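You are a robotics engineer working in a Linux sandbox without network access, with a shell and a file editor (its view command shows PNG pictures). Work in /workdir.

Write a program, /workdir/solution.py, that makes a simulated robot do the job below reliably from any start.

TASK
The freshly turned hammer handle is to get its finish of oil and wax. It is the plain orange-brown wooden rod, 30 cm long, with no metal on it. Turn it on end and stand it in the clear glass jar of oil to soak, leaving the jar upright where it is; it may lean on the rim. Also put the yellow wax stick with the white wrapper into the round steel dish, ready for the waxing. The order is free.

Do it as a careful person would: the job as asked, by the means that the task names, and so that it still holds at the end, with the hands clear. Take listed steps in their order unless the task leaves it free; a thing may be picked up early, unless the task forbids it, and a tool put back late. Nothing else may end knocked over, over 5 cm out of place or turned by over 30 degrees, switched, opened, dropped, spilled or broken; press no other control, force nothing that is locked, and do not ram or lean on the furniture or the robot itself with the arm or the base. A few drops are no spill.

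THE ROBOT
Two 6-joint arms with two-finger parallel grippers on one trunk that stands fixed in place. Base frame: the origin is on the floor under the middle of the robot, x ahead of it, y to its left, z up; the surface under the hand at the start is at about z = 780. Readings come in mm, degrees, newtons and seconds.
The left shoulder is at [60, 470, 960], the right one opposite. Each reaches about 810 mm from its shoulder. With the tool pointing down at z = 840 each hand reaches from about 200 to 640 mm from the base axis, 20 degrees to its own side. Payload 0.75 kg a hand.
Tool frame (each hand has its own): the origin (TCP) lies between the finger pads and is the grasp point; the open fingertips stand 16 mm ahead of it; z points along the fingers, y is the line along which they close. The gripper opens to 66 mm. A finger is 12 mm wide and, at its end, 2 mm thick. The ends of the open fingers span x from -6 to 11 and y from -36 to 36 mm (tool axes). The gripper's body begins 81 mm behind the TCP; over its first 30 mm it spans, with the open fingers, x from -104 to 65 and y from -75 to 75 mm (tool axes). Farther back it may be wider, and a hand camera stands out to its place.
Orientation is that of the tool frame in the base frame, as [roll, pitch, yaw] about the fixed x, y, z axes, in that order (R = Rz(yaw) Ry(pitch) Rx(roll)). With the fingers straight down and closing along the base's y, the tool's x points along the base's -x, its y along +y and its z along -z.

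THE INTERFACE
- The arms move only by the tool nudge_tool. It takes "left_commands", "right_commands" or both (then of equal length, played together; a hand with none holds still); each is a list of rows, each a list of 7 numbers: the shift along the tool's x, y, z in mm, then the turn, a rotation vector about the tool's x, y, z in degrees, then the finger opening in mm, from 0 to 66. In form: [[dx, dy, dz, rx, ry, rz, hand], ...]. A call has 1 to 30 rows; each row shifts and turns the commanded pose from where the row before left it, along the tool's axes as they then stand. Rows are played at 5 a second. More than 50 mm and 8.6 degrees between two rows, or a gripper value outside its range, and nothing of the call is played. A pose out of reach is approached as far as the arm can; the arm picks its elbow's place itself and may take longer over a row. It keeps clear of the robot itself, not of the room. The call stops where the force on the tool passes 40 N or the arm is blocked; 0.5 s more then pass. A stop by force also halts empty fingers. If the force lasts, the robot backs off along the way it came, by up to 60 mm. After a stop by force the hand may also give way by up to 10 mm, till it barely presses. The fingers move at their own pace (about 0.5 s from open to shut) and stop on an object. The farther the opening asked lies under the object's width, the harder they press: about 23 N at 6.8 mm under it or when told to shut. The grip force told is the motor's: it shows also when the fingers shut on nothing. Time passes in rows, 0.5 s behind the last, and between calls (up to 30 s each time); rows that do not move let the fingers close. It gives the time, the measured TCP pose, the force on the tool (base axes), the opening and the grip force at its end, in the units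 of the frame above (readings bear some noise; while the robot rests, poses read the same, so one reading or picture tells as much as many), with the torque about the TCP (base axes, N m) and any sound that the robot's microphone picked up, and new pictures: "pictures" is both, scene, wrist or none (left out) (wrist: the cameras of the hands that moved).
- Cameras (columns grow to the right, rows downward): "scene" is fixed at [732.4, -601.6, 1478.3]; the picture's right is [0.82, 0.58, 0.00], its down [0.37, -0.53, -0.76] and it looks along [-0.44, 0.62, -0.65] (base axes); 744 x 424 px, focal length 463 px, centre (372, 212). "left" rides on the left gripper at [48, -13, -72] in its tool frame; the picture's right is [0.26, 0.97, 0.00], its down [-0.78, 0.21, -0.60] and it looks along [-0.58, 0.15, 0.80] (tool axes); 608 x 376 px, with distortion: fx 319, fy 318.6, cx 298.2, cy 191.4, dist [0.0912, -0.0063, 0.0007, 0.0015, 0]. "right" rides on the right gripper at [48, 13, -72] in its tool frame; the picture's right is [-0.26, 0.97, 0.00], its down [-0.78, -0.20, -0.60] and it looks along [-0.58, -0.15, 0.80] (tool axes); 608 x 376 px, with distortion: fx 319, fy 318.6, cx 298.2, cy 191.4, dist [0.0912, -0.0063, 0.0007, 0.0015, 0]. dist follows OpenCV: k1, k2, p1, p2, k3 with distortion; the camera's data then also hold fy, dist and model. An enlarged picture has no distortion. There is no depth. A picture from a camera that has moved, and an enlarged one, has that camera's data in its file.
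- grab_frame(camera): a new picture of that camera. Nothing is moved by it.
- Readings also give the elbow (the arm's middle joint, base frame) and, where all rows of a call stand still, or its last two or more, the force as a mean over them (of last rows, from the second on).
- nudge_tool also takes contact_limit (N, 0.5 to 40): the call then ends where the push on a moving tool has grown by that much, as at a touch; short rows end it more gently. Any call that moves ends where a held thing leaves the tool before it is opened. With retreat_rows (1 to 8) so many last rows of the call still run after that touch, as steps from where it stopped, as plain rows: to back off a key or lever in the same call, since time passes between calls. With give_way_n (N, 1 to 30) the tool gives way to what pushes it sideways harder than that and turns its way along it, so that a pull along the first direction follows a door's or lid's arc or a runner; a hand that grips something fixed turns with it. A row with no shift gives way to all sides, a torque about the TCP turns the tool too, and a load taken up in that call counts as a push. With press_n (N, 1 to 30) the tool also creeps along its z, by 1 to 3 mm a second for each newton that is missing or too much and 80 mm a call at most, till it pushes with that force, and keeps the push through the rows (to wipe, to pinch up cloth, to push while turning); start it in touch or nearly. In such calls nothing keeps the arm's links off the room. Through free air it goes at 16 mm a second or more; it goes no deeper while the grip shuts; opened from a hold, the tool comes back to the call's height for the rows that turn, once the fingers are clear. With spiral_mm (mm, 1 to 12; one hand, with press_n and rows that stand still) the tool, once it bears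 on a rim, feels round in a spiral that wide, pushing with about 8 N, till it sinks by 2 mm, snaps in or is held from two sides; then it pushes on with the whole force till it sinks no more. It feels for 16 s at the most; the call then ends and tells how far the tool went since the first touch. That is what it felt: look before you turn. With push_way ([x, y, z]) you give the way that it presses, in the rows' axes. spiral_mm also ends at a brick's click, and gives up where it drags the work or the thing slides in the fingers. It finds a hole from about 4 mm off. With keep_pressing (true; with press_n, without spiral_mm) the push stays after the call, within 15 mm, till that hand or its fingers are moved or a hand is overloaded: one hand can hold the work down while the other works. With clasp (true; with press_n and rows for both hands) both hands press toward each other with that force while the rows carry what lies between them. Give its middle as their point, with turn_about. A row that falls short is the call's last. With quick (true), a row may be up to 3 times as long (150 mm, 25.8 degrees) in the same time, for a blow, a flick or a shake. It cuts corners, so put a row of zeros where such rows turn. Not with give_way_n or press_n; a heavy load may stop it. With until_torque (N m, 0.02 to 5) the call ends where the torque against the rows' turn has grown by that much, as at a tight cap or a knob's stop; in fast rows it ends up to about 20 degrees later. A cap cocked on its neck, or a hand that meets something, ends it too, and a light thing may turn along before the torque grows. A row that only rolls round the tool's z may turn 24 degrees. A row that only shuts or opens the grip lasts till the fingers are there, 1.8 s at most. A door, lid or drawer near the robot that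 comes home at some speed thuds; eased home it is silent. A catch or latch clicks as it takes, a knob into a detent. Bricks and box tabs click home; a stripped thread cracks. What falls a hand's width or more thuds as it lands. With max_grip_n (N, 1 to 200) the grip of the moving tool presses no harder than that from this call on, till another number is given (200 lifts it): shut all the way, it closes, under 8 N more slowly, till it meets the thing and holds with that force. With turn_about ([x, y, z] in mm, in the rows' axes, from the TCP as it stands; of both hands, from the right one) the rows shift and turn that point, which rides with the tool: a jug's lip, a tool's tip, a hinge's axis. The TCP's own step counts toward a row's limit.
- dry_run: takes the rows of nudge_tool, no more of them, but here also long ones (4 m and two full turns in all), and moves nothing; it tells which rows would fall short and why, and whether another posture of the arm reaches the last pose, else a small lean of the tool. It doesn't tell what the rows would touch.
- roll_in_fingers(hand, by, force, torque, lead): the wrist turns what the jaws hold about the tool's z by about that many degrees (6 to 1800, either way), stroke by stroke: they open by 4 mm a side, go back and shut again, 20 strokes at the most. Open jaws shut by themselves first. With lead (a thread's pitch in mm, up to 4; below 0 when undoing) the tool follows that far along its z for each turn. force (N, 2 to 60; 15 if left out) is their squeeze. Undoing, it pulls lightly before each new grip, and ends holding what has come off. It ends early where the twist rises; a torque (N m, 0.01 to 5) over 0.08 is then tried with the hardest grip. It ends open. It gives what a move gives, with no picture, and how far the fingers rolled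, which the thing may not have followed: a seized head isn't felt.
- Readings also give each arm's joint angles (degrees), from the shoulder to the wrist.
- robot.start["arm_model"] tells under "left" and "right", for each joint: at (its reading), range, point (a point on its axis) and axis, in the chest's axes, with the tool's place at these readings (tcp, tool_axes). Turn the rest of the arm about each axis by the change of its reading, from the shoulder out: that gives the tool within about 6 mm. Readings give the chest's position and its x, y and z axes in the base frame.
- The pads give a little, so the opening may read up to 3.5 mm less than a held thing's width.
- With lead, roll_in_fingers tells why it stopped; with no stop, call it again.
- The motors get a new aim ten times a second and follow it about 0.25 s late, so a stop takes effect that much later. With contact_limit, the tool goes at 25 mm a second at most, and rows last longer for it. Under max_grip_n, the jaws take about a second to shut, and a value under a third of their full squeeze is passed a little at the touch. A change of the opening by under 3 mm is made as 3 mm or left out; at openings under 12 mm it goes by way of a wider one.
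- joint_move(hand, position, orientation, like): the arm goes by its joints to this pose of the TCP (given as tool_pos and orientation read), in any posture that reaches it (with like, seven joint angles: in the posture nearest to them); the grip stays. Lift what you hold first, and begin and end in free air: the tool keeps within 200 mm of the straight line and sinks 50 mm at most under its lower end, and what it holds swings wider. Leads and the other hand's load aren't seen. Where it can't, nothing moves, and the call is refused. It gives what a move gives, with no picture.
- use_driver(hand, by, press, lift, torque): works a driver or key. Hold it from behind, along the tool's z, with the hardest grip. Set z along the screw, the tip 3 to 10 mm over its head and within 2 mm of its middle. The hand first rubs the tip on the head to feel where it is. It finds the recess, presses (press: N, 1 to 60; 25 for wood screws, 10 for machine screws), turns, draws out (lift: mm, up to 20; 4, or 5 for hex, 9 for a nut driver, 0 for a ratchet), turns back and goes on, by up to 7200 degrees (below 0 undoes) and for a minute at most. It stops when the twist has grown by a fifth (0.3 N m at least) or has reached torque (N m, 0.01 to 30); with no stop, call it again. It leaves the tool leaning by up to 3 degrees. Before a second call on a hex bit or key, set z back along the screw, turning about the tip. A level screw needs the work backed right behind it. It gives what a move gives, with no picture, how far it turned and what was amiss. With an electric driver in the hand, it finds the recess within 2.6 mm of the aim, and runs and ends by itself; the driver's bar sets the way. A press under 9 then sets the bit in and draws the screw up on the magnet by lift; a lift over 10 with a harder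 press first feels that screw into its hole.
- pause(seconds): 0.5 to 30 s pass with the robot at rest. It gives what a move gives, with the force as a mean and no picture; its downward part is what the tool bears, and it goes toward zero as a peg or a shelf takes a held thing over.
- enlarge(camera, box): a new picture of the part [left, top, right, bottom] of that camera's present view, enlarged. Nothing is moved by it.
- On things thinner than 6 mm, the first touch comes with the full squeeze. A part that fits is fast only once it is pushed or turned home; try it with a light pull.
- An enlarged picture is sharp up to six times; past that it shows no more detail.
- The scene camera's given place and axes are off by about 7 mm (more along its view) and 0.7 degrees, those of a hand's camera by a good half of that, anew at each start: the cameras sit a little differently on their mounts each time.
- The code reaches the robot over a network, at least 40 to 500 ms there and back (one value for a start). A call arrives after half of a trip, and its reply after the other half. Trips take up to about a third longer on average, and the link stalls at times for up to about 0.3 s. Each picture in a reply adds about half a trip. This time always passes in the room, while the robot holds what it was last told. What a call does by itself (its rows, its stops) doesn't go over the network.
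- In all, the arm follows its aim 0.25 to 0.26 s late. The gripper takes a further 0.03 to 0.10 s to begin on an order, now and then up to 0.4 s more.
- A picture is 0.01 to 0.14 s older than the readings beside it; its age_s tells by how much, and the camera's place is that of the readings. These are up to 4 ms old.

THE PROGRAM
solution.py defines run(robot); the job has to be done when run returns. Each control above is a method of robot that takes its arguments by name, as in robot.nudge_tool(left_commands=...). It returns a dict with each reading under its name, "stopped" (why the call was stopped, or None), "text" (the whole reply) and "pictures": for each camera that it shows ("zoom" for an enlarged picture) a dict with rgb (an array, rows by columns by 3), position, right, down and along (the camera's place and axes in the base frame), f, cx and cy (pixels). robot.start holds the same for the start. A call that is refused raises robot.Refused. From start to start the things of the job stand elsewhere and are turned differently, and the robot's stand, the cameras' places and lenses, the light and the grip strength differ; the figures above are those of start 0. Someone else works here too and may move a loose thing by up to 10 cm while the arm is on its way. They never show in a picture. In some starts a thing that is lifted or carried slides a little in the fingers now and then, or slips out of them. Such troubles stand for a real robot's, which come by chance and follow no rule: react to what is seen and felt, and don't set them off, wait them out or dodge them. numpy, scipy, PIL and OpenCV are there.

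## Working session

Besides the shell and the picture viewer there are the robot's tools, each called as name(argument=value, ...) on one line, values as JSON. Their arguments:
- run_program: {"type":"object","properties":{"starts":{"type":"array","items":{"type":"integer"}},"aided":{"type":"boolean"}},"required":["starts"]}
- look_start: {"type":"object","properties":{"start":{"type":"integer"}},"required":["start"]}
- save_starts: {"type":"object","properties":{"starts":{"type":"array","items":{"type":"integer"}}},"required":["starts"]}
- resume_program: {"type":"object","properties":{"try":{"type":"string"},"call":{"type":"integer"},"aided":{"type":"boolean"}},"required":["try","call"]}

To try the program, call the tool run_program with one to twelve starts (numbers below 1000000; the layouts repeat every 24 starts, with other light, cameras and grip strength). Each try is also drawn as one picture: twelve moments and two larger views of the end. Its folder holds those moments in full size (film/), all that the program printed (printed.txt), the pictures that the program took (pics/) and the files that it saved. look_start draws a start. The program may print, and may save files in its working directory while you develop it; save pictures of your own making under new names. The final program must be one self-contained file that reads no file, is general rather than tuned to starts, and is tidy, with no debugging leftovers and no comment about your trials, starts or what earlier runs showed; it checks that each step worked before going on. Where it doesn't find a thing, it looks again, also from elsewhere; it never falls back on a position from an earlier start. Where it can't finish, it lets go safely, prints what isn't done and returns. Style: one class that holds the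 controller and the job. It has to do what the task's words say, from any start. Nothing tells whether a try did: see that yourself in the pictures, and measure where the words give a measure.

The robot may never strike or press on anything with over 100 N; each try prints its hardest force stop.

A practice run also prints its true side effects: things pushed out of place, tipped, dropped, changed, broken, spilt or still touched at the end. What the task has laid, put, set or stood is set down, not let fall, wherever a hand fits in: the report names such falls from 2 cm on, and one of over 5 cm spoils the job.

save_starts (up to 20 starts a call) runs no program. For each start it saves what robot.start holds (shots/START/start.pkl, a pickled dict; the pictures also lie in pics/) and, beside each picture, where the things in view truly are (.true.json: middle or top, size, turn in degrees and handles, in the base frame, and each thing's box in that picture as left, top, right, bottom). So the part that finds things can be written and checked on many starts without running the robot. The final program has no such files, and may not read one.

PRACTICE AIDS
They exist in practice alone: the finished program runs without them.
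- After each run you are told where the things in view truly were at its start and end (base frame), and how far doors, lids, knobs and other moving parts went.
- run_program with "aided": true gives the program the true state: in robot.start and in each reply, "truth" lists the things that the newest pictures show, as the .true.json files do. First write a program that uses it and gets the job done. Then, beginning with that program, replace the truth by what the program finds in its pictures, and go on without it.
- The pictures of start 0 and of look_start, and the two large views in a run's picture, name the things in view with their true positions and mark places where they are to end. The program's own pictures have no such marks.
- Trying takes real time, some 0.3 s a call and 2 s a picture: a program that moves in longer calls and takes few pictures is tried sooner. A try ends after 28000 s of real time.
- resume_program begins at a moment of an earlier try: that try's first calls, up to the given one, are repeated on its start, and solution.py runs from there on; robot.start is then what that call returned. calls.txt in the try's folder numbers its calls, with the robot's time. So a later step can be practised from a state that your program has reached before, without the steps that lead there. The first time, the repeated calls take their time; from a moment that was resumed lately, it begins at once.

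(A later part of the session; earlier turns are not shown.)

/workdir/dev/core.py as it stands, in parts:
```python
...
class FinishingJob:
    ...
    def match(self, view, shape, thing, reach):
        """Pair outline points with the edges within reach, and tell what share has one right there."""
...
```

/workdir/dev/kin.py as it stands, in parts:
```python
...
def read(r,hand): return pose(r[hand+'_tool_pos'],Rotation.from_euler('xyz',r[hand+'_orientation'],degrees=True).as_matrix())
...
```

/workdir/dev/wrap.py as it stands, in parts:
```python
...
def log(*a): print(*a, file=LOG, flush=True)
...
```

run_program(starts=[40,41,42,43,44,45,46,47,52,54,57,58], aided=true)

```text
start 40: the program ran to its end; ended at 169 s after 132 calls; force stops 0; side effects: none; picture: runs/008_start40/film.png
truly, at the start (base frame, mm): hammer handle middle [393.0, -220.0, 796.0], turned 0.0 degrees; jar of finishing oil middle [517.0, 138.0, 835.0], turned -140.0 degrees; wax stick middle [537.0, -172.0, 791.0], turned 5.0 degrees; steel oil dish middle [360.0, 65.0, 803.0], turned 108.0 degrees; centre punch middle [517.0, -278.0, 786.0], turned -86.0 degrees
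truly, at the end (base frame, mm): hammer handle middle [514.0, 135.0, 934.0], turned 60.0 degrees; jar of finishing oil middle [517.0, 138.0, 835.0], turned -140.0 degrees; wax stick middle [363.0, 64.0, 816.0], turned 12.0 degrees; steel oil dish middle [358.0, 61.0, 803.0], turned 106.0 degrees; centre punch middle [517.0, -278.0, 786.0], turned -86.0 degrees; coarse sanding block middle [530.0, -490.0, 795.0], turned -94.0 degrees
truly, parts that move: caliper leg turns from 0 (shut) to 45 (open) degrees: 0 at the start, 0 to 0 on the way, 0 at the end; left bench drawer slides from 0 (shut) to 340 (open) mm: 0 at the start, 0 to 0 on the way, 0 at the end
Setback: the way into the jar has changed
Done: the wax is in the dish.
Done: the handle is in the jar.

start 41: the program ran to its end; ended at 202 s after 184 calls; force stops 0; side effects: none; picture: runs/008_start41/film.png
truly, at the start (base frame, mm): hammer handle middle [393.0, -170.0, 796.0], turned 0.0 degrees; jar of finishing oil middle [622.0, 52.0, 835.0], turned 178.0 degrees; wax stick middle [519.0, -89.0, 791.0], turned 167.0 degrees; steel oil dish middle [412.0, 168.0, 803.0], turned 94.0 degrees; centre punch middle [517.0, -228.0, 786.0], turned -86.0 degrees; caliper leg middle [596.0, -211.0, 784.0], turned to 0.0 degrees (shut 0.0, open 45.0); outside calipers middle [645.0, -236.0, 781.0], turned -90.0 degrees; coarse sanding block middle [530.0, -440.0, 795.0], turned -94.0 degrees
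truly, at the end (base frame, mm): hammer handle middle [633.0, 26.0, 933.0], turned 68.0 degrees; jar of finishing oil middle [622.0, 52.0, 835.0], turned 178.0 degrees; wax stick middle [412.0, 168.0, 816.0], turned -103.0 degrees; steel oil dish middle [410.0, 164.0, 803.0], turned 93.0 degrees; coarse sanding block middle [530.0, -440.0, 795.0], turned -94.0 degrees; centre punch middle [517.0, -228.0, 786.0], turned -86.0 degrees
truly, parts that move: caliper leg turns from 0 (shut) to 45 (open) degrees: 0 at the start, 0 to 0 on the way, 0 at the end; banjo lock lever turns from 0 (shut) to 50 (open) degrees: -0 at the start, -0 to -0 on the way, -0 at the end; tool rest lock lever turns from 0 (shut) to 90 (open) degrees: 0 at the start, 0 to 0 on the way, 0 at the end; tool rest post slides from -24 (shut) to 25 (open) mm: -0 at the start, -0 to -0 on the way, -0 at the end; tool rest turns from -25 (shut) to 25 (open) degrees: 0 at the start, 0 to 0 on the way, 0 at the end
Setback: the right arm finds no free way
Done: the wax is in the dish.
Done: the handle is in the jar.

start 42: the program ran to its end; ended at 182 s after 161 calls; force stops 0; side effects: none; picture: runs/008_start42/film.png
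truly, at the start (base frame, mm): hammer handle middle [393.0, -120.0, 796.0], turned 0.0 degrees; jar of finishing oil middle [584.0, 78.0, 835.0], turned 26.0 degrees; wax stick middle [506.0, -69.0, 791.0], turned 29.0 degrees; steel oil dish middle [457.0, 219.0, 803.0], turned 103.0 degrees; centre punch middle [517.0, -178.0, 786.0], turned -86.0 degrees; caliper leg middle [596.0, -161.0, 784.0], turned to 0.0 degrees (shut 0.0, open 45.0)
truly, at the end (base frame, mm): hammer handle middle [584.0, 74.0, 934.0], turned 56.0 degrees; jar of finishing oil middle [584.0, 78.0, 835.0], turned 26.0 degrees; wax stick middle [461.0, 222.0, 816.0], turned 60.0 degrees; steel oil dish middle [457.0, 219.0, 803.0], turned 104.0 degrees; coarse sanding block middle [530.0, -390.0, 795.0], turned -94.0 degrees
truly, parts that move: caliper leg turns from 0 (shut) to 45 (open) degrees: 0 at the start, 0 to 0 on the way, 0 at the end; banjo lock lever turns from 0 (shut) to 50 (open) degrees: -0 at the start, -0 to -0 on the way, -0 at the end; tool rest lock lever turns from 0 (shut) to 90 (open) degrees: 0 at the start, 0 to 0 on the way, 0 at the end
Done: the wax is in the dish.
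Done: the handle is in the jar.

start 43: the program ran to its end; ended at 152 s after 114 calls; force stops 0; side effects: none; picture: runs/008_start43/film.png
truly, at the start (base frame, mm): hammer handle middle [393.0, -120.0, 796.0], turned 0.0 degrees; jar of finishing oil middle [524.0, 106.0, 835.0], turned -173.0 degrees; wax stick middle [528.0, 23.0, 791.0], turned -13.0 degrees; steel oil dish middle [338.0, 211.0, 803.0], turned -70.0 degrees; centre punch middle [517.0, -178.0, 786.0], turned -86.0 degrees
truly, at the end (base frame, mm): hammer handle middle [531.0, 111.0, 934.0], turned 74.0 degrees; jar of finishing oil middle [532.0, 113.0, 835.0], turned -172.0 degrees; wax stick middle [330.0, 212.0, 817.0], turned -1.0 degrees; steel oil dish middle [338.0, 211.0, 803.0], turned -70.0 degrees; coarse sanding block middle [530.0, -390.0, 795.0], turned -94.0 degrees
truly, parts that move: caliper leg turns from 0 (shut) to 45 (open) degrees: 0 at the start, 0 to 0 on the way, 0 at the end; banjo lock lever turns from 0 (shut) to 50 (open) degrees: -0 at the start, -0 to -0 on the way, -0 at the end
Done: the wax is in the dish.
Done: the handle is in the jar.

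start 44: the program ran to its end; ended at 133 s after 113 calls; force stops 0; side effects: none; picture: runs/008_start44/film.png
truly, at the start (base frame, mm): hammer handle middle [393.0, -120.0, 796.0], turned 0.0 degrees; jar of finishing oil middle [593.0, 148.0, 835.0], turned -46.0 degrees; wax stick middle [573.0, -20.0, 791.0], turned 66.0 degrees; steel oil dish middle [366.0, 170.0, 803.0], turned 110.0 degrees; centre punch middle [517.0, -178.0, 786.0], turned -86.0 degrees; caliper leg middle [596.0, -161.0, 784.0], turned to 0.0 degrees (shut 0.0, open 45.0)
truly, at the end (base frame, mm): hammer handle middle [593.0, 118.0, 930.0], turned -10.0 degrees; jar of finishing oil middle [593.0, 148.0, 835.0], turned -46.0 degrees; wax stick middle [368.0, 168.0, 816.0], turned 44.0 degrees; steel oil dish middle [364.0, 165.0, 803.0], turned 110.0 degrees; coarse sanding block middle [530.0, -390.0, 795.0], turned -94.0 degrees
truly, parts that move: caliper leg turns from 0 (shut) to 45 (open) degrees: 0 at the start, 0 to 0 on the way, 0 at the end; banjo lock lever turns from 0 (shut) to 50 (open) degrees: -0 at the start, -0 to -0 on the way, -0 at the end; tool rest lock lever turns from 0 (shut) to 90 (open) degrees: 0 at the start, 0 to 0 on the way, 0 at the end
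Done: the wax is in the dish.
Done: the handle is in the jar.

start 45: the program ran to its end; ended at 163 s after 147 calls; force stops 0; side effects: none; picture: runs/008_start45/film.png
truly, at the start (base frame, mm): hammer handle middle [393.0, -170.0, 796.0], turned 0.0 degrees; jar of finishing oil middle [615.0, 16.0, 835.0], turned -159.0 degrees; wax stick middle [517.0, -11.0, 791.0], turned -118.0 degrees; steel oil dish middle [333.0, 189.0, 803.0], turned -2.0 degrees; centre punch middle [517.0, -228.0, 786.0], turned -86.0 degrees
truly, at the end (base frame, mm): hammer handle middle [617.0, 9.0, 934.0], turned 42.0 degrees; jar of finishing oil middle [615.0, 16.0, 835.0], turned -159.0 degrees; wax stick middle [333.0, 199.0, 817.0], turned -89.0 degrees; steel oil dish middle [333.0, 189.0, 803.0], turned -2.0 degrees; coarse sanding block middle [530.0, -440.0, 795.0], turned -94.0 degrees; centre punch middle [517.0, -228.0, 786.0], turned -86.0 degrees
truly, parts that move: caliper leg turns from 0 (shut) to 45 (open) degrees: 0 at the start, 0 to 0 on the way, 0 at the end; left bench drawer slides from 0 (shut) to 340 (open) mm: 0 at the start, 0 to 0 on the way, 0 at the end; banjo lock lever turns from 0 (shut) to 50 (open) degrees: -0 at the start, -0 to -0 on the way, -0 at the end; tool rest lock lever turns from 0 (shut) to 90 (open) degrees: 0 at the start, 0 to 0 on the way, 0 at the end; tool rest turns from -25 (shut) to 25 (open) degrees: 0 at the start, 0 to 0 on the way, 0 at the end; tool rest post slides from -24 (shut) to 25 (open) mm: -0 at the start, -0 to -0 on the way, -0 at the end
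Done: the wax is in the dish.
Done: the handle is in the jar.

start 46: the program ran to its end; ended at 124 s after 103 calls; force stops 0; side effects: none; picture: runs/008_start46/film.png
truly, at the start (base frame, mm): hammer handle middle [393.0, -220.0, 796.0], turned 0.0 degrees; jar of finishing oil middle [498.0, 91.0, 835.0], turned -80.0 degrees; wax stick middle [525.0, -147.0, 791.0], turned -171.0 degrees; steel oil dish middle [356.0, 60.0, 803.0], turned -129.0 degrees; centre punch middle [517.0, -278.0, 786.0], turned -86.0 degrees
truly, at the end (base frame, mm): hammer handle middle [499.0, 87.0, 934.0], turned 48.0 degrees; jar of finishing oil middle [498.0, 91.0, 835.0], turned -80.0 degrees; wax stick middle [358.0, 70.0, 817.0], turned 76.0 degrees; steel oil dish middle [356.0, 60.0, 803.0], turned -129.0 degrees; coarse sanding block middle [530.0, -490.0, 795.0], turned -94.0 degrees; centre punch middle [517.0, -278.0, 786.0], turned -86.0 degrees
truly, parts that move: caliper leg turns from 0 (shut) to 45 (open) degrees: 0 at the start, 0 to 0 on the way, 0 at the end; banjo lock lever turns from 0 (shut) to 50 (open) degrees: -0 at the start, -0 to -0 on the way, -0 at the end; left bench drawer slides from 0 (shut) to 340 (open) mm: 0 at the start, 0 to 0 on the way, 0 at the end
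Done: the wax is in the dish.
Done: the handle is in the jar.

start 47: the program ran to its end; ended at 143 s after 154 calls; force stops 0; side effects: none; picture: runs/008_start47/film.png
truly, at the start (base frame, mm): hammer handle middle [393.0, -220.0, 796.0], turned 0.0 degrees; jar of finishing oil middle [604.0, 17.0, 835.0], turned -55.0 degrees; wax stick middle [519.0, -95.0, 791.0], turned -35.0 degrees; steel oil dish middle [298.0, 174.0, 803.0], turned 31.0 degrees; centre punch middle [517.0, -278.0, 786.0], turned -86.0 degrees
truly, at the end (base frame, mm): hammer handle middle [626.0, 42.0, 927.0], turned 31.0 degrees; jar of finishing oil middle [604.0, 17.0, 835.0], turned -55.0 degrees; wax stick middle [300.0, 167.0, 816.0], turned 83.0 degrees; steel oil dish middle [300.0, 161.0, 803.0], turned 27.0 degrees; centre punch middle [517.0, -278.0, 786.0], turned -86.0 degrees; coarse sanding block middle [530.0, -490.0, 795.0], turned -94.0 degrees
truly, parts that move: caliper leg turns from 0 (shut) to 45 (open) degrees: 0 at the start, 0 to 0 on the way, 0 at the end; banjo lock lever turns from 0 (shut) to 50 (open) degrees: -0 at the start, -0 to -0 on the way, -0 at the end; left bench drawer slides from 0 (shut) to 340 (open) mm: 0 at the start, 0 to 0 on the way, 0 at the end; tool rest lock lever turns from 0 (shut) to 90 (open) degrees: 0 at the start, 0 to 0 on the way, 0 at the end
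Setback: the wax is not where it was
Setback: something was moved
Done: the wax is in the dish.
Done: the handle is in the jar.

start 52: the program ran to its end; ended at 232 s after 195 calls; force stops 0; side effects: none; picture: runs/008_start52/film.png
truly, at the start (base frame, mm): hammer handle middle [393.0, -170.0, 796.0], turned 0.0 degrees; jar of finishing oil middle [565.0, 97.0, 835.0], turned 2.0 degrees; wax stick middle [516.0, -106.0, 791.0], turned 31.0 degrees; steel oil dish middle [315.0, 65.0, 803.0], turned -110.0 degrees; centre punch middle [517.0, -228.0, 786.0], turned -86.0 degrees; caliper leg middle [596.0, -212.0, 784.0], turned to 0.0 degrees (shut 0.0, open 45.0)
truly, at the end (base frame, mm): hammer handle middle [562.0, 97.0, 934.0], turned 75.0 degrees; jar of finishing oil middle [565.0, 97.0, 835.0], turned 2.0 degrees; wax stick middle [312.0, 72.0, 816.0], turned -73.0 degrees; steel oil dish middle [315.0, 65.0, 803.0], turned -110.0 degrees; coarse sanding block middle [530.0, -440.0, 795.0], turned -94.0 degrees; centre punch middle [517.0, -228.0, 786.0], turned -86.0 degrees
truly, parts that move: caliper leg turns from 0 (shut) to 45 (open) degrees: 0 at the start, 0 to 0 on the way, 0 at the end; left bench drawer slides from 0 (shut) to 340 (open) mm: 0 at the start, 0 to 0 on the way, 0 at the end; tool rest lock lever turns from 0 (shut) to 90 (open) degrees: 0 at the start, 0 to 0 on the way, 0 at the end
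Setback: something was moved
Setback: something was moved
Setback: something was moved
Setback: something was moved
Setback: something was moved
Setback: something was moved
Setback: something was moved
Setback: something was moved
Done: the wax is in the dish.
Done: the handle is in the jar.

start 54: the program ran to its end; ended at 137 s after 97 calls; force stops 0; side effects: none; picture: runs/008_start54/film.png
truly, at the start (base frame, mm): hammer handle middle [443.0, -120.0, 796.0], turned 0.0 degrees; jar of finishing oil middle [547.0, 140.0, 835.0], turned -125.0 degrees; wax stick middle [554.0, 9.0, 791.0], turned -28.0 degrees; steel oil dish middle [363.0, 217.0, 803.0], turned 46.0 degrees; centre punch middle [567.0, -178.0, 786.0], turned -86.0 degrees
truly, at the end (base frame, mm): hammer handle middle [578.0, 147.0, 928.0], turned 1.0 degrees; jar of finishing oil middle [547.0, 140.0, 835.0], turned -125.0 degrees; wax stick middle [353.0, 219.0, 816.0], turned -16.0 degrees; steel oil dish middle [360.0, 220.0, 803.0], turned 46.0 degrees; coarse sanding block middle [580.0, -390.0, 795.0], turned -94.0 degrees
truly, parts that move: left bench drawer slides from 0 (shut) to 340 (open) mm: 0 at the start, 0 to 0 on the way, 0 at the end; caliper leg turns from 0 (shut) to 45 (open) degrees: 0 at the start, 0 to 0 on the way, 0 at the end
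Done: the wax is in the dish.
Done: the handle is in the jar.

start 57: the program ran to its end; ended at 183 s after 139 calls; force stops 0; side effects: none; picture: runs/008_start57/film.png
truly, at the start (base frame, mm): hammer handle middle [443.0, -170.0, 796.0], turned 0.0 degrees; jar of finishing oil middle [627.0, 145.0, 835.0], turned -152.0 degrees; wax stick middle [582.0, -45.0, 791.0], turned 177.0 degrees; steel oil dish middle [330.0, 55.0, 803.0], turned -12.0 degrees; centre punch middle [567.0, -228.0, 786.0], turned -86.0 degrees
truly, at the end (base frame, mm): hammer handle middle [626.0, 147.0, 934.0], turned 33.0 degrees; jar of finishing oil middle [627.0, 145.0, 835.0], turned -152.0 degrees; wax stick middle [333.0, 56.0, 816.0], turned 43.0 degrees; steel oil dish middle [329.0, 53.0, 803.0], turned -13.0 degrees; coarse sanding block middle [580.0, -440.0, 795.0], turned -94.0 degrees
truly, parts that move: caliper leg turns from 0 (shut) to 45 (open) degrees: 0 at the start, 0 to 0 on the way, 0 at the end; left bench drawer slides from 0 (shut) to 340 (open) mm: 0 at the start, 0 to 0 on the way, 0 at the end
Done: the wax is in the dish.
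Done: the handle is in the jar.

start 58: the program ran to its end; ended at 243 s after 200 calls; force stops 0; side effects: none; picture: runs/008_start58/film.png
truly, at the start (base frame, mm): hammer handle middle [393.0, -170.0, 796.0], turned 0.0 degrees; jar of finishing oil middle [492.0, 182.0, 835.0], turned -155.0 degrees; wax stick middle [578.0, -69.0, 791.0], turned 66.0 degrees; steel oil dish middle [354.0, 194.0, 803.0], turned -128.0 degrees; centre punch middle [517.0, -228.0, 786.0], turned -86.0 degrees; caliper leg middle [596.0, -212.0, 784.0], turned to 0.0 degrees (shut 0.0, open 45.0)
truly, at the end (base frame, mm): hammer handle middle [519.0, 166.0, 928.0], turned 51.0 degrees; jar of finishing oil middle [492.0, 181.0, 835.0], turned -155.0 degrees; wax stick middle [308.0, 142.0, 816.0], turned 164.0 degrees; steel oil dish middle [314.0, 142.0, 803.0], turned -123.0 degrees; coarse sanding block middle [530.0, -440.0, 795.0], turned -94.0 degrees; centre punch middle [517.0, -228.0, 786.0], turned -86.0 degrees
truly, parts that move: caliper leg turns from 0 (shut) to 45 (open) degrees: 0 at the start, 0 to 0 on the way, 0 at the end
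Setback: the way into the dish has changed
Setback: the right hand cannot bring the handle any further
Setback: the right hand cannot bring the handle any further
Setback: the right hand cannot bring the handle any further
Setback: the right hand cannot bring the handle any further
Setback: the right hand stays 22 mm short of its goal
Done: the wax is in the dish.
Done: the handle is in the jar.
```

```bash
cd /workdir && grep -n -B7 -A3 SETBACK runs/008_start52/log.txt | cut -c1-220 | head -70; echo ======; grep -n -B12 -A6 SETBACK runs/008_start47/log.txt | cut -c1-220
```

```text
13-[7] #9 look(['jar', 'dish', 'wax', 'handle'], ['right'], 54) -> False: r:j 0.72/0.39 r:d 1.00/0.45 r:w 0.76/1.00 r:h 0.99/0.78
14-      bias l [ 22.3 -19.9   3.7] [ 0.6  0.3 -0.8] r [ 23.7 -13.8  -3.8] [ 2.5 -1.1  3.5]
15-GRASP wax right at 0 tilt 10 lean 0 x-1.0 flip 0 4.1s
16-   #10 swing l [ 23.4 -33.4 113.3  -0.6  99.8  -2.5] -> [ 0.1  1.5 -0.5  0.2 -0.1  0.3] at [ 253.9  377.2 1097.4] gap 66.0 t 11.2
17-   #11 fingers r 44 -> 44.0 0.0
18-   #12 swing r [38.8 30.9 68.   1.2 64.8  4.9] -> [ 0.2  0.3  0.8 -0.1  0.3  0.2] at [ 511.3 -132.7  936.8] gap 44.0 t 15.2
19-[8] #16 refresh() -> True: s:j 0.83/0.91 s:w 0.98/1.00 s:w 0.13/1.00 s:h 0.97/0.82 s:h 0.77/0.81
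20:SETBACK RuntimeError('something was moved')
21-   #17 swing r [ 29.4 -29.6 109.5   2.6 101.1   1.4] -> [ 0.3  1.6 -0.5 -0.2 -0.   0.2] at [ 254.  -377.4 1096.6] gap 44.0 t 19.6
22-[9] #19 find('jar', True, None) -> None: s:j 0.87/1.00
23-      at [584.7  79.7 780. ] [ 88.8 -46.    0. ] False
--
27-      at [ 533.4 -121.4  791. ] [86.6 50.   0. ] False
28-[12] #22 find('handle', False, None) -> None: s:h 0.94/1.00 s:h 0.70/1.00
29-      at [ 411.2 -180.8  796.3] [ -0.4 100.    0. ] False
30-GRASP wax right at 0 tilt 10 lean 0 x-1.0 flip 0 3.7s
31-   #22 fingers r 44 -> 44.0 0.0
32-   #23 swing r [38.9 31.  68.   1.1 64.9  4.8] -> [-0.3  0.3  0.7  0.3  0.5 -0.3] at [ 512.7 -135.1  936.3] gap 44.0 t 25.9
33-[13] #27 refresh() -> True: s:j 0.84/0.90 s:w 0.98/1.00 s:w 0.10/1.00 s:h 0.97/0.81 s:h 0.78/0.81
34:SETBACK RuntimeError('something was moved')
35-   #28 swing r [ 29.4 -29.6 109.5   2.6 101.1   1.4] -> [-0.   1.2 -0.2 -0.1 -0.2 -0.1] at [ 253.4 -378.2 1096.6] gap 44.0 t 30.6
36-[14] #30 find('jar', True, None) -> None: s:j 0.87/1.00
37-      at [584.6  79.7 780. ] [ 99.3 -11.8   0. ] False
--
41-      at [ 533.4 -121.4  791. ] [86.7 49.9  0. ] False
42-[17] #33 find('handle', False, None) -> None: s:h 0.94/1.00 s:h 0.63/1.00
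43-      at [ 411.2 -180.6  796.3] [ -0.3 100.    0. ] False
44-GRASP wax right at 0 tilt 10 lean 0 x-1.0 flip 0 1.9s
45-   #33 fingers r 44 -> 44.0 0.0
46-   #34 swing r [38.9 31.  68.   1.1 64.9  4.9] -> [-0.1  0.4  0.5  0.2  0.6 -0.1] at [ 512.5 -134.4  936.5] gap 44.0 t 36.9
47-[18] #38 refresh() -> True: s:j 0.84/0.90 s:w 0.98/1.00 s:w 0.11/1.00 s:h 0.96/0.81 s:h 0.77/0.81
48:SETBACK RuntimeError('something was moved')
49-   #39 swing r [ 29.4 -29.6 109.5   2.6 101.1   1.4] -> [ 0.1  1.4 -0.4 -0.1 -0.1  0.2] at [ 253.6 -377.8 1096.7] gap 44.0 t 41.5
50-[19] #41 find('jar', True, None) -> None: s:j 0.86/1.00
51-      at [584.7  79.7 780. ] [ 74.8 -66.4   0. ] False
--
55-      at [ 533.4 -121.4  791. ] [86.6 49.9  0. ] False
56-[22] #44 find('handle', False, None) -> None: s:h 0.94/1.00 s:h 0.70/1.00
57-      at [ 411.2 -180.7  796.3] [ -0.3 100.    0. ] False
58-GRASP wax right at 0 tilt 10 lean 0 x-1.0 flip 0 3.0s
59-   #44 fingers r 44 -> 44.0 0.1
60-   #45 swing r [38.9 31.  68.   1.1 64.9  4.9] -> [-0.2  0.3  0.6  0.2  0.5 -0.3] at [ 512.5 -134.6  937.1] gap 44.0 t 47.9
61-[23] #49 refresh() -> True: s:j 0.84/0.90 s:w 0.98/1.00 s:w 0.11/1.00 s:h 0.97/0.81 s:h 0.77/0.81
62:SETBACK RuntimeError('something was moved')
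63-   #50 swing r [ 29.4 -29.6 109.5   2.6 101.1   1.4] -> [ 0.1  1.4 -0.2 -0.1 -0.2 -0. ] at [ 253.4 -377.8 1096. ] gap 44.0 t 52.3
64-[24] #52 find('jar', True, None) -> None: s:j 0.87/1.00
65-      at [584.5  79.9 780. ] [ 96.8 -25.2   0. ] False
--
69-      at [ 533.4 -121.4  791. ] [86.7 49.9  0. ] False
70-[27] #55 find('handle', False, None) -> None: s:h 0.93/1.00 s:h 0.71/1.00
71-      at [ 411.2 -180.5  796.3] [ -0.3 100.    0. ] False
72-GRASP wax right at 0 tilt 10 lean 0 x-1.0 flip 0 3.9s
73-   #55 fingers r 44 -> 44.0 0.0
74-   #56 swing r [38.9 31.  68.   1.1 64.9  4.9] -> [-0.2  0.5  0.3  0.3  0.9 -0.3] at [ 512.6 -134.6  936.9] gap 44.0 t 58.5
75-[28] #60 refresh() -> True: s:j 0.84/0.90 s:w 0.98/1.00 s:w 0.12/1.00 s:h 0.96/0.82 s:h 0.77/0.81
76:SETBACK RuntimeError('something was moved')
77-   #61 swing r [ 29.4 -29.6 109.5   2.6 101.1   1.4] -> [ 0.1  1.2 -0.2 -0.1 -0.3 -0. ] at [ 253.5 -378.  1096.3] gap 44.0 t 62.9
78-[29] #63 find('jar', True, None) -> None: s:j 0.86/1.00
79-      at [584.6  79.8 780. ] [ 96.6 -25.9   0. ] False
--
83-      at [ 533.3 -121.4  791. ] [86.6 49.9  0. ] False
84-[32] #66 find('handle', False, None) -> None: s:h 0.94/1.00 s:h 0.71/1.00
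85-      at [ 411.2 -180.6  796.3] [ -0.3 100.    0. ] False
86-GRASP wax right at 0 tilt 10 lean 0 x-1.0 flip 0 1.2s
87-   #66 fingers r 44 -> 44.0 0.0
88-   #67 swing r [38.9 31.  68.   1.1 64.9  4.9] -> [-0.1  0.2  0.8  0.2  0.4 -0.3] at [ 512.2 -134.7  936.5] gap 44.0 t 69.0
89-[33] #71 refresh() -> True: s:j 0.84/0.91 s:w 0.98/1.00 s:w 0.11/1.00 s:h 0.97/0.81 s:h 0.77/0.81
90:SETBACK RuntimeError('something was moved')
91-   #72 swing r [ 29.4 -29.6 109.5   2.6 101.1   1.4] -> [ 0.4  1.4 -0.3 -0.2 -0.2  0.3] at [ 253.6 -376.8 1096.1] gap 44.0 t 73.5
92-[34] #74 find('jar', True, None) -> None: s:j 0.85/1.00
======
15-   #21 swing r [ 23.  -22.8 105.5  -0.1 103.5   2.3] -> [ 0.5  1.6 -0.4 -0.   0.2  0.7] at [ 252.7 -376.9 1095.9] gap 65.9 t 11.0
16-   #27 fingers l 66.0 -> 65.9 0.1
17-   #28 swing l [ 40.2  -7.2 109.2   5.5  63.9 -21.4] -> [-0.2 -0.1  0.8 -0.3  0.3  0.1] at [ 340.8  196.9 1005.9] gap 65.9 t 14.7
18-[8] #30 find('wax', True, None) -> None: s:w 0.38/1.00 s:w 0.20/1.00 s:w 0.30/1.00 s:w 0.30/1.00 s:w 0.30/1.00 s:w 0.36/1.00 s:w 0.31/1.00 s:w 0.31/1.00 s:w 0.18/1.00 s:w 0.16/1.00 s:w 0.23/1.00 s:w 0.30/1.00 s:w 0.30
19-      at [ 526.6 -110.9  791. ] [ 80.7 -59.1   0. ] False
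20-GRASP wax left at -20 tilt 40 lean 0 x-1.0 flip 0 3.2s
21-   #31 fingers l 44 -> 43.9 0.0
22-   #32 swing l [ 57.9  28.   83.4 -31.5  27.2  45.8] -> [-0.1  0.4  0.7  0.5  0.7 -0.5] at [439.6 -45.8 940.2] gap 43.9 t 20.2
23-[9] #35 refresh() -> False: s:j 0.84/1.00 s:h 0.99/1.00 s:h 0.58/1.00
24-   #36 push l [ -1.8  -0.2 -64.1] [ 4.6  2.8 -0.3] got [ -1.8  -0.8 -61.3] [ 4.   2.7 -0.4] F [-7.3 12.6  1.8] gap 43.9 z 878.9
25-[10] #37 look(['wax'], ['left'], 61) -> False: l:w 0.36/0.65
26-      bias l [ 16.2 -29.8   0.5] [0.1 0.  0.2] r [-8.1  6.   0.8] [-0.1 -6.2 -4.3]
27:SETBACK RuntimeError('the wax is not where it was')
28-   #38 swing l [ 19.3 -32.6 112.2  -0.1 100.4  -5.5] -> [ 0.1  1.  -0.2 -0.2 -0.3 -0.1] at [ 253.3  378.8 1097.6] gap 43.9 t 25.0
29-[11] #40 find('jar', True, None) -> None: s:j 0.81/1.00
30-      at [614.9   0.7 780. ] [99.9  3.4  0. ] False
31-[12] #41 find('dish', True, None) -> None: s:d 0.52/1.00
32-      at [315.7 150.8 780. ] [99.6 -9.3  0. ] False
33-[13] #42 find('wax', False, None) -> None: s:w 0.85/1.00 s:w 0.18/1.00
--
92-[22] #92 find('jar', True, None) -> None: s:j 0.83/1.00
93-      at [615.1   0.8 780. ] [99.5 10.1  0. ] False
94-[23] #93 find('dish', True, None) -> None: s:d 0.52/1.00
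95-      at [317.  138.1 780. ] [99.7 -7.8  0. ] False
96-[24] #94 find('wax', True, None) -> None: s:w 0.64/1.00 s:w 0.52/1.00 s:w 0.47/1.00
97-      at [318.6 142.7 816.5] [ 6.6 92.5 37.4] True
98-[25] #95 find('handle', False, None) -> None: s:h 0.92/1.00 s:h 0.61/1.00
99-      at [ 407.2 -229.   796.3] [ -1.9 100.    0. ] False
100-GRASP handle right at -15 tilt -10 lean 0 x1.0 flip 0 0.6s
101-   #96 fingers r 58 -> 58.0 0.1
102-   #97 swing r [ 41.8  17.4  92.   -7.1  68.8 138.4] -> [-0.2  0.1  0.8  0.3  0.  -0.6] at [ 408.7 -218.1  924.5] gap 58.0 t 86.4
103-[26] #100 refresh() -> True: s:j 0.82/1.00 s:d 0.47/0.80 s:h 0.92/1.00 s:h 0.58/1.00
104:SETBACK RuntimeError('something was moved')
105-   #101 swing r [ 30.4 -26.8 107.9   0.7 100.6  10.4] -> [ 0.3  1.2 -0.1 -0.2 -0.4  0.3] at [ 253.5 -378.  1096. ] gap 58.0 t 89.5
106-[27] #103 find('jar', True, None) -> None: s:j 0.80/1.00
107-      at [615.1   0.5 780. ] [96.1 27.6  0. ] False
108-[28] #104 find('dish', True, None) -> None: s:d 0.51/1.00
109-      at [316.9 139.2 780. ] [ 97.8 -21.    0. ] False
110-[29] #105 find('wax', True, None) -> None: s:w 0.63/1.00 s:w 0.51/1.00 s:w 0.45/1.00
```

```bash
cd /workdir && grep -n -B14 -A12 SETBACK runs/008_start40/log.txt | cut -c1-220; echo ======; grep -n -B8 -A8 SETBACK runs/008_start41/log.txt | cut -c1-220; echo =====; tail -42 runs/008_start43/log.txt | cut -c1-220
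```

```text
95-   refused joint_move it found no way there; nothing moved
96-   #96 swing r [ 52.1  48.8  48.6  18.  -19.9 -17.2] -> [ -5.7 -19.6  23.6 -16.1  36.3  65.5] at [ 524.7   10.8 1041.2] gap 23.6 t 120.1
97-   refused joint_move it found no way there; nothing moved
98-   #96 swing r [ 52.1  48.8  48.6  18.  -19.9 -17.2] -> [ -5.7 -19.6  23.6 -16.1  36.3  65.5] at [ 524.7   10.8 1041.2] gap 23.6 t 120.1
99-   #97 swing r [47.2 29.8 69.9  4.9 11.3 37.4] -> [-0.1  0.5  1.1 -0.6  0.5  0.8] at [ 525.7   26.4 1052.8] gap 23.6 t 122.3
100-   refused joint_move it found no way there; nothing moved
101-   #97 swing r [ 52.1  48.8  48.6  18.  -19.9 -17.2] -> [ -5.  -18.5  22.4 -13.7  31.7  55.4] at [ 525.7   26.4 1052.8] gap 23.6 t 122.3
102-   refused joint_move it found no way there; nothing moved
103-   #97 swing r [ 52.1  48.8  48.6  18.  -19.9 -17.2] -> [ -5.  -18.5  22.4 -13.7  31.7  55.4] at [ 525.7   26.4 1052.8] gap 23.6 t 122.3
104-   #98 swing r [ 51.2  45.1  52.7  15.6 -14.1  -6.9] -> [-0.1  0.6  1.2  0.3  0.5  0. ] at [ 545.9  102.1 1089.8] gap 23.6 t 124.9
105-   #99 swing r [ 52.1  48.8  48.6  18.  -19.9 -17.2] -> [-0.2  0.6  1.1 -0.4  0.7  0.6] at [ 547.7  110.8 1095.7] gap 23.6 t 126.1
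106-[22] #101 look(['handle', 'jar'], ['scene', 'left'], 60) -> True: s:h 1.00/0.82 s:j 0.93/1.00 l:h 0.95/0.46 l:j 0.92/1.00
107-      bias l [-2.5  7.9  0.6] [ 1.8  0.4 -0.6] r [ 4.  -4.3  1.1] [ 1.   0.3 -0.9]
108-      held [17.4  8.4  4.9] axis [ 98.4  -1.6 -17.8] rel [ 27.  -14.8 299.3] dir [  -0.8   -2.4 -100. ] TRUE [ 27. -16. 300.] 1 60.0
109:SETBACK RuntimeError('the way into the jar has changed')
110-PUT
111-[23] #102 refresh() -> False: s:d 0.86/1.00
112-   #102 fingers l 66.0 -> 66.0 0.1
113-   #103 swing l [ 41.5  -6.8 107.   -5.4  52.8   7.5] -> [-0.3  1.9 -0.4  0.5  0.5 -0.3] at [ 376.7  216.8 1023.3] gap 66.0 t 131.4
114-   #104 swing r [ 55.1  46.8  53.5  21.8 -25.1 -20. ] -> [-0.1  2.9 -0.2  0.1  0.9 -0. ] at [ 521.8  126.  1075.9] gap 23.6 t 132.6
115-[24] #106 look(['handle', 'jar'], ['scene', 'left'], 60) -> True: s:h 1.00/0.81 s:j 0.93/1.00 l:h 0.96/0.51 l:j 0.92/1.00
116-      bias l [-0.7  7.9 -5.5] [ 1.9 -0.1 -1. ] r [ 4.  -4.3  1.1] [ 1.   0.3 -0.9]
117-      held [19.4  9.5  4.5] axis [ 98.3  -2.4 -18.3] rel [  0.2   1.6 277.6] dir [  -1.   -2. -100.] TRUE [  1.  -1. 280.] 1 60.0
118-   #107 push r [  1.3   1.4 -32.7] [ 0. -0. -0.] got [-1.3 -3.2 -4.1] [ 1.7 -1.3 -0.3] F [4.6 5.  5.6] gap 23.6 z 1071.8
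119-   #108 push r [ -1.2  -0.3 -28.9] [-0.  0.  0.] got [ -1.   -1.9 -29.1] [-0.  -0.1  0.1] F [4.8 6.5 5.2] gap 23.6 z 1042.7
120-[25] #110 look(['handle', 'jar'], ['scene', 'left'], 24) -> True: s:h 1.00/0.82 s:j 0.90/1.00 l:h 0.93/0.61 l:j 0.92/1.00
121-      bias l [-3.1  8.5 -7.3] [ 1.8 -0.9 -1.1] r [ 4.  -4.3  1.1] [ 1.   0.3 -0.9]
======
72-   #35 swing r [  55.8   50.4   53.3 -113.   -20.   111.2] -> [  3.6  -9.6   7.9  49.6  36.7 -19. ] at [ 484.7  105.9 1017.4] gap 24.0 t 50.0
73-   refused joint_move it found no way there; nothing moved
74-   #35 swing r [  55.5   51.2   52.7 -117.   -23.   112.7] -> [  3.9 -10.4   8.5  53.6  39.7 -20.5] at [ 484.7  105.9 1017.4] gap 24.0 t 50.0
75-   refused joint_move it found no way there; nothing moved
76-   #35 swing r [  55.5   49.6   53.7 -110.5  -19.1  110.1] -> [  3.9  -8.8   7.5  47.1  35.8 -17.9] at [ 484.7  105.9 1017.4] gap 24.0 t 50.0
77-   #36 swing r [ 59.2  40.   62.2 -64.5  14.6  92.1] -> [ 0.1  0.9 -0.2  0.6  0.3 -0.5] at [ 481.1  108.6 1012.4] gap 24.0 t 52.5
78-   refused joint_move it found no way there; nothing moved
79-   #36 swing r [  55.5   51.2   52.7 -117.   -23.   112.7] -> [  3.8 -10.3   9.3  53.1  37.9 -21.1] at [ 481.1  108.6 1012.4] gap 24.0 t 52.5
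80:SETBACK RuntimeError('the right arm finds no free way')
81-PUT
82-[12] #39 refresh() -> False: s:j 0.82/1.00 s:d 0.78/1.00 s:h 0.93/1.00 s:h 0.59/1.00
83-   #39 fingers l 66.0 -> 65.9 0.1
84-   refused joint_move it found no way there; nothing moved
85-   #39 swing r [  55.4   51.2   52.7 -117.   -23.1  112.7] -> [  3.9 -10.3   9.3  53.1  38.  -21.1] at [ 481.1  108.6 1012.4] gap 24.0 t 52.5
86-   refused joint_move it found no way there; nothing moved
87-   #39 swing r [  55.8   47.3   56.5 -100.   -10.4  106. ] -> [  3.5  -6.4   5.5  36.1  25.3 -14.4] at [ 481.1  108.6 1012.4] gap 24.0 t 52.5
88-   refused joint_move it found no way there; nothing moved
=====
   #83 swing r [ 51.7  32.7  61.7 -10.8  15.3  56.1] -> [ 0.1  3.   1.  -0.8  0.4  1. ] at [ 502.4   72.4 1045.4] gap 24.0 t 108.9
   refused joint_move it found no way there; nothing moved
   #83 swing r [ 47.2  46.5  54.2 -31.2 -27.4  26.5] -> [  4.6 -10.8   8.5  19.6  43.1  30.6] at [ 502.4   72.4 1045.4] gap 24.0 t 108.9
   refused joint_move it found no way there; nothing moved
   #83 swing r [ 47.2  46.5  54.2 -31.2 -27.4  26.5] -> [  4.6 -10.8   8.5  19.6  43.1  30.6] at [ 502.4   72.4 1045.4] gap 24.0 t 108.9
   #84 swing r [ 49.5  41.7  57.9 -24.5 -12.9  40.4] -> [ 0.2  0.7  1.2  2.   0.6 -2. ] at [ 525.3  100.7 1083.1] gap 23.7 t 111.6
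   #85 swing r [ 47.2  46.5  54.2 -31.2 -27.4  26.5] -> [0.2 0.8 0.8 0.1 0.8 0.1] at [ 529.8  106.3 1093.4] gap 23.7 t 112.9
[23] #87 look(['handle', 'jar'], ['scene', 'left'], 60) -> True: s:h 0.86/0.80 s:j 0.90/0.93 l:h 0.82/0.57 l:j 0.94/1.00
      bias l [-0.1  4.7 -4.1] [0.6 1.  3.8] r [-0.3 -3.5  1.2] [1.2 2.3 4.2]
      held [ 12.1 -18.7   1.4] axis [ 99.5   1.  -10.3] rel [ 12.7 -11.9 301.8] dir [  0.9   4.4 -99.9] TRUE [ 13. -12. 303.] 3 74.0
   #88 push r [-12.6  12.4 -16.9] [-2.5  0.5  0.2] got [-11.8  10.3  -7.4] [-1.7 -0.8  0.4] F [3.5 2.6 3.3] gap 23.7 z 1086.0
   #89 push r [-4.6 -0.2 -9.9] [-0.  0. -0.] got [ -2.5  -0.7 -14.1] [-0.6  0.4 -0.3] F [6.  7.2 3. ] gap 23.7 z 1071.9
   #90 push r [-1.1  2.2  0. ] [-0.  0.  0.] got [-2.6  2.2 -0.3] [0.  0.  0.2] F [-2.  -4.1  1.3] gap 23.7 z 1071.6
[24] #92 look(['handle', 'jar'], ['scene', 'left'], 60) -> True: s:h 0.87/0.80 s:j 0.92/1.00 l:h 0.86/0.57 l:j 0.92/1.00
      bias l [-0.6  5.4 -6.1] [0.6 0.8 3.9] r [-0.3 -3.5  1.2] [1.2 2.3 4.2]
      held [ 13.7 -18.7   1.7] axis [ 99.4   1.4 -10.7] rel [ -3.7  -0.3 279.1] dir [   1.2    0.2 -100. ] TRUE [ -3.   0. 280.] 1 75.0
   #93 push r [  1.9  -0.1 -34.1] [-0.  0. -0.] got [  0.5   1.  -30.1] [ 0.2 -0.1  0.1] F [4.3 4.2 5.1] gap 23.7 z 1041.5
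[25] #95 look(['handle', 'jar'], ['scene', 'left'], 24) -> True: s:h 0.82/0.82 s:j 0.83/0.99 l:h 0.87/0.65 l:j 0.92/1.00
      bias l [ -6.3   9.8 -10.8] [ 0.7 -0.9  4.1] r [-0.3 -3.5  1.2] [1.2 2.3 4.2]
      held [ 16.1 -18.4   2.2] axis [ 99.4   0.6 -11.1] rel [ -3.1   1.7 246.7] dir [   2.    -0.2 -100. ] TRUE [ -2.   1. 250.] 1 75.0
SET DOWN
   #96 push r [  0.1  -1.4 -30. ] [ 0.  0. -0.] got [ -0.5  -1.3 -31.8] [-0.1  0.1  0.2] F [3.8 4.7 3.7] gap 23.7 z 1009.7
   #97 push r [  0.8   0.1 -25.9] [ 0.  0. -0.] got [  0.5   0.  -27. ] [-0.1  0.2 -0.1] F [-3.7 -4.2  4.1] gap 23.7 z 982.7
   #98 push r [ -0.  -0. -20.] [0. 0. 0.] got [ -0.3  -0.5 -19.2] [-0.  -0.1  0.1] F [-2.7 -2.9  4.6] gap 23.4 z 963.5
   #99 push r [-0. -0. -7.] [0. 0. 0.] got [ -0.2  -0.7 -10.2] [-0.3  0.3 -0.1] F [-10.1 -12.    5.7] gap 23.4 z 953.3
   #100 push r [-0. -0. -7.] [0. 0. 0.] got [-0.3 -0.2 -7.5] [-0.   0.1  0. ] F [-11.4 -12.8   6. ] gap 23.1 z 945.8
   #101 push r [-0. -0. -7.] [0. 0. 0.] got [-0.1 -0.4 -5.1] [ 0.2 -0.1  0.1] F [-11.6 -14.1   6.8] gap 23.1 z 940.7
   #102 push r [-0. -0. -7.] [0. 0. 0.] got [ 0.2  0.2 -0.2] [ 0.6 -0.2 -0.1] F [-10.7 -13.    7.3] gap 23.1 z 940.5
   #103 push r [ 0.   0.  10.8] [0. 0. 0.] got [0.2 0.  0. ] [-0.1  0.1 -0. ] F [ 1.   2.8 -1.3] gap 23.1 z 940.5
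   #104 fingers r 58 -> 58.2 0.2
   #105 push r [-44.1 -77.7 -10.7] [0. 0. 0.] got [-45.1 -76.9 -24.4] [-1.3  1.2  0.3] F [ 12.   13.7 -11. ] gap 58.2 z 915.9
   #106 swing l [ 27.5 -24.9 104.7  -0.7 101.2   6.5] -> [-0.   1.2  0.6  0.1 -0.4 -0.1] at [ 251.9  378.7 1091.9] gap 66.0 t 145.6
   #107 swing r [ 25.  -28.8 109.9   1.3  96.7  -4. ] -> [ 0.2  1.1 -0.2 -0.3 -0.2  0.1] at [ 253.3 -378.6 1096.8] gap 58.2 t 149.6
[26] #109 find('jar', True, None) -> None: s:j 0.78/1.00
      at [534.6 111.6 780. ] [100.    1.5   0. ] False
[27] #110 find('dish', True, None) -> None: s:d 0.77/1.00
      at [342.2 208.3 780. ] [99.1 13.3  0. ] False
[28] #111 find('wax', True, None) -> None: s:w 0.61/1.00 s:w 0.85/1.00 s:w 0.86/1.00
      at [333.6 209.1 817.4] [ 88.    0.1 -47.4] True
[29] #112 find('handle', True, None) -> None: s:h 0.88/1.00 s:h 0.62/1.00
      at [533.1 110.4 938.8] [ -1.7   4.  -99.9] True
END 149.6 calls 112 real 179 cpu 22
```

```bash
cd /workdir/dev && cat > sw.py <<'EOF'
import re,glob,sys,numpy as np
np.set_printoptions(precision=0,suppress=True,linewidth=200)
rows=[]
for f in sorted(glob.glob('../runs/%s/log.txt'%sys.argv[1])):
    L=open(f).read().split('\n'); last={}
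    for i,l in enumerate(L):
        m=re.match(r'\s+#\d+ swing (\w) \[(.*?)\] -> \[(.*?)\] at \[(.*?)\] gap (\S+)',l)
        if m:
            h=m[1]; g=np.array(m[2].split(),float); q=g+np.array(m[3].split(),float); ref='refused' in L[i-1]
            s=q if ref else last.get(h)
            if s is not None and (ref or s[4]*g[4]<0): rows.append((f.split('/')[2],h,ref,s[4]*g[4]<0,s,g,m[5]))
            last[h]=q
seen=set()
for r in rows:
    k=str(r[:6])
    if k in seen: continue
    seen.add(k); print(r[0][4:],r[1],'REF' if r[2] else 'ok ','x' if r[3] else ' ',r[4],r[5],r[6])
EOF
python3 sw.py '00[678]*'
```

```text
start22 r REF   [36. 48. 52. -7. 76. 28.] [ 57.  38.  63.  13.  53. 155.] 23.8
start0 r REF x [ 45.  24.  80. -20.  17.  80.] [ 47.  43.  58. -36. -24.  40.] 23.1
start0 r REF x [ 48.  27.  76. -26.  11.  76.] [ 47.  43.  58. -36. -24.  40.] 23.1
start0 r ok  x [ 48.  27.  76. -26.  11.  76.] [ 48.  38.  63. -34. -15.  49.] 23.1
start0 r ok  x [ 47.  43.  59. -36. -23.  40.] [ 21. -26. 107.   1. 101.   1.] 58.2
start3 r ok  x [ 20. -25. 107.   1. 101.  -3.] [ 43.  39.  56. 168. -55.  -2.] 44.1
start3 r ok  x [ 43.  40.  57. 168. -55.  -3.] [ 19. -28. 109.   2. 100.  -3.] 44.1
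start3 r REF x [ 42.  28.  78. -18.  23. 107.] [ 42.  47.  50. -50. -24.  52.] 23.9
start3 r REF x [ 42.  31.  75. -22.  15.  98.] [ 42.  47.  50. -50. -24.  52.] 23.9
start3 r ok  x [ 42.  31.  75. -22.  15.  98.] [ 44.  37.  64. -36. -12.  76.] 23.9
start3 r ok  x [ 42.  47.  51. -50. -24.  53.] [ 21. -25. 106.   1. 102.  -1.] 58.0
start5 r REF   [ 53.  30.  73. -46.  60. 132.] [  56.   43.   58. -132.   34.  131.] 23.2
start9 r REF   [ 42.  54.  46. -16.  57.  58.] [ 56.  39.  56.   7.  69. 137.] 24.5
start40 r REF x [45. 26. 76.  0. 22. 58.] [ 52.  49.  49.  18. -20. -17.] 23.6
start40 r REF x [46. 29. 72.  2. 16. 48.] [ 52.  49.  49.  18. -20. -17.] 23.6
start40 r REF x [47. 30. 71.  4. 12. 38.] [ 52.  49.  49.  18. -20. -17.] 23.6
start40 r ok  x [47. 30. 71.  4. 12. 38.] [ 51.  45.  53.  16. -14.  -7.] 23.6
start40 r ok  x [ 55.  50.  53.  22. -24. -20.] [ 26. -28. 109.   1.  98.   2.] 57.6
start41 r REF x [ 59.  36.  47. -14.  66.  71.] [  56.   51.   53. -117.  -23.  113.] 24.0
start41 r REF x [ 59.  38.  54. -37.  46.  76.] [  56.   51.   53. -117.  -23.  113.] 24.0
start41 r REF x [ 59.  39.  59. -59.  24.  90.] [  56.   51.   53. -117.  -23.  113.] 24.0
start41 r REF x [ 59.  39.  59. -59.  24.  90.] [  57.   47.   56. -103.  -12.  104.] 24.0
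start41 r REF x [ 59.  39.  59. -59.  24.  90.] [ 55.  44.  60. -91. -14. 116.] 24.0
start41 r REF x [ 59.  39.  59. -59.  24.  90.] [  55.   49.   53. -112.  -20.  112.] 24.0
start41 r REF x [ 59.  39.  59. -59.  24.  90.] [  56.   47.   56. -103.  -11.  106.] 24.0
start41 r REF x [ 60.  39.  61. -58.  20.  90.] [  56.   45.   55. -100.  -12.  106.] 24.0
start41 r REF x [ 60.  39.  61. -58.  20.  90.] [  56.   51.   53. -117.  -23.  113.] 24.0
start41 r REF x [ 60.  39.  61. -58.  20.  90.] [  56.   49.   54. -107.  -17.  108.] 24.0
start41 r REF x [ 60.  39.  61. -58.  20.  90.] [  56.   49.   54. -106.  -15.  108.] 24.0
start41 r REF x [ 60.  39.  61. -58.  20.  90.] [  54.   48.   55. -112.  -19.  109.] 24.0
start41 r REF x [ 59.  41.  61. -63.  17.  92.] [  56.   50.   53. -113.  -20.  111.] 24.0
start41 r REF x [ 59.  41.  61. -63.  17.  92.] [  56.   51.   53. -117.  -23.  113.] 24.0
start41 r REF x [ 59.  41.  61. -63.  17.  92.] [  56.   50.   54. -110.  -19.  110.] 24.0
start41 r REF x [ 59.  41.  62. -64.  15.  92.] [  56.   51.   53. -117.  -23.  113.] 24.0
start41 r REF x [ 59.  41.  62. -64.  15.  92.] [  55.   51.   53. -117.  -23.  113.] 24.0
start41 r REF x [ 59.  41.  62. -64.  15.  92.] [  56.   47.   56. -100.  -10.  106.] 24.0
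start41 r REF x [ 59.  41.  62. -64.  15.  92.] [  55.   50.   54. -110.  -19.  112.] 24.0
start41 r REF x [ 59.  41.  62. -64.  15.  92.] [  56.   49.   55. -105.  -14.  108.] 24.0
start41 r REF x [ 59.  42.  62. -68.  11.  93.] [ 57.  48.  56. -98. -10. 105.] 24.0
start41 r REF x [ 59.  42.  62. -68.  11.  93.] [  55.   51.   53. -117.  -23.  113.] 24.0
start41 r REF x [ 59.  42.  62. -68.  11.  93.] [  56.   49.   55. -105.  -15.  108.] 24.0
start41 r REF x [ 59.  43.  62. -69.  11.  94.] [  55.   51.   53. -117.  -23.  113.] 24.0
start41 r REF x [ 59.  43.  62. -69.  11.  94.] [  56.   50.   54. -111.  -18.  110.] 24.0
start41 r REF x [ 59.  43.  62. -69.  11.  94.] [  55.   50.   53. -116.  -22.  112.] 24.0
start41 r REF x [ 59.  43.  62. -69.  11.  94.] [  56.   50.   54. -109.  -18.  111.] 24.0
start41 r REF x [ 59.  43.  62. -69.  11.  94.] [ 60.  44.  58. -98. -10. 108.] 24.0
start41 r ok  x [ 59.  43.  62. -69.  11.  94.] [ 58.  45.  57. -91. -13. 100.] 24.0
start41 r ok  x [  55.   52.   52. -118.  -23.  114.] [ 32. -30. 110.   2. 101.   9.] 43.8
start41 r REF x [ 42.  31.  71. -12.  21.  75.] [ 41.  47.  52. -20. -22.  21.] 23.8
start41 r ok  x [ 42.  31.  71. -12.  21.  75.] [ 42.  43.  55. -20. -15.  29.] 23.8
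start41 r ok  x [ 41.  48.  53. -20. -21.  21.] [ 27. -30. 110.   4. 100.   4.] 57.9
start42 r REF x [44. 41. 51. -3. 35. 62.] [ 46.  46.  55.   5. -23. -10.] 24.0
start42 r REF x [44. 42. 51. -2. 12. 37.] [ 46.  46.  55.   5. -23. -10.] 24.0
start42 r ok  x [44. 42. 51. -1. 11. 36.] [ 46.  46.  55.   5. -23. -10.] 24.0
start42 r ok  x [ 46.  46.  54.   5. -22. -10.] [ 22. -28. 108.  -0.  98.  -9.] 58.1
start43 r REF x [ 52.  36.  63. -12.  16.  57.] [ 47.  46.  54. -31. -27.  26.] 24.0
start43 r ok  x [ 52.  36.  63. -12.  16.  57.] [ 50.  42.  58. -24. -13.  40.] 23.7
start43 r ok  x [ 47.  47.  55. -31. -27.  27.] [ 25. -29. 110.   1.  97.  -4.] 58.2
start44 r REF x [ 45.  52.  56.  40.  43. -68.] [ 72.  48.  66.  66. -30. -56.] 24.8
start44 r REF x [ 47.  52.  56.  46.  37. -66.] [ 72.  48.  66.  66. -30. -56.] 24.4
start44 r ok  x [ 56.  50.  62.  56.  14. -67.] [ 72.  48.  66.  66. -30. -56.] 24.4
start44 r ok  x [ 72.  51.  66.  66. -29. -56.] [ 31. -32. 111.  -1.  99.   9.] 44.2
start46 r REF   [37. 48. 53. -7. 76. 28.] [ 58.  39.  62.  13.  54. 155.] 24.0
start47 r REF   [  38.   45.   59.    3.   68. -105.] [ 64.  42.  62.  30.  36. 139.] 25.2
start47 r REF   [  38.   45.   59.    3.   68. -105.] [54. 42. 62. 21. 48. 48.] 25.2
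start47 r REF   [  38.   45.   59.    3.   68. -105.] [55. 42. 61. 22. 46. 58.] 25.2
start47 r REF   [  38.   45.   59.    3.   68. -105.] [56. 42. 62. 24. 44. 75.] 25.2
start52 r REF x [ 46.  34.  67. -25.  17.  69.] [ 43.  46.  52. -47. -25.  44.] 24.0
start52 r REF x [ 47.  36.  63. -27.  11.  61.] [ 43.  46.  52. -47. -25.  44.] 24.0
start52 r ok  x [ 47.  36.  63. -27.  11.  61.] [ 46.  42.  56. -39. -10.  51.] 24.0
start52 r ok  x [ 44.  47.  53. -47. -25.  44.] [ 30. -29. 110.   2. 101.   2.] 57.6
start57 r REF   [ 43.  52.  50. -17.  56.  60.] [ 56.  41.  55.  -8.  63. -86.] 24.8
```

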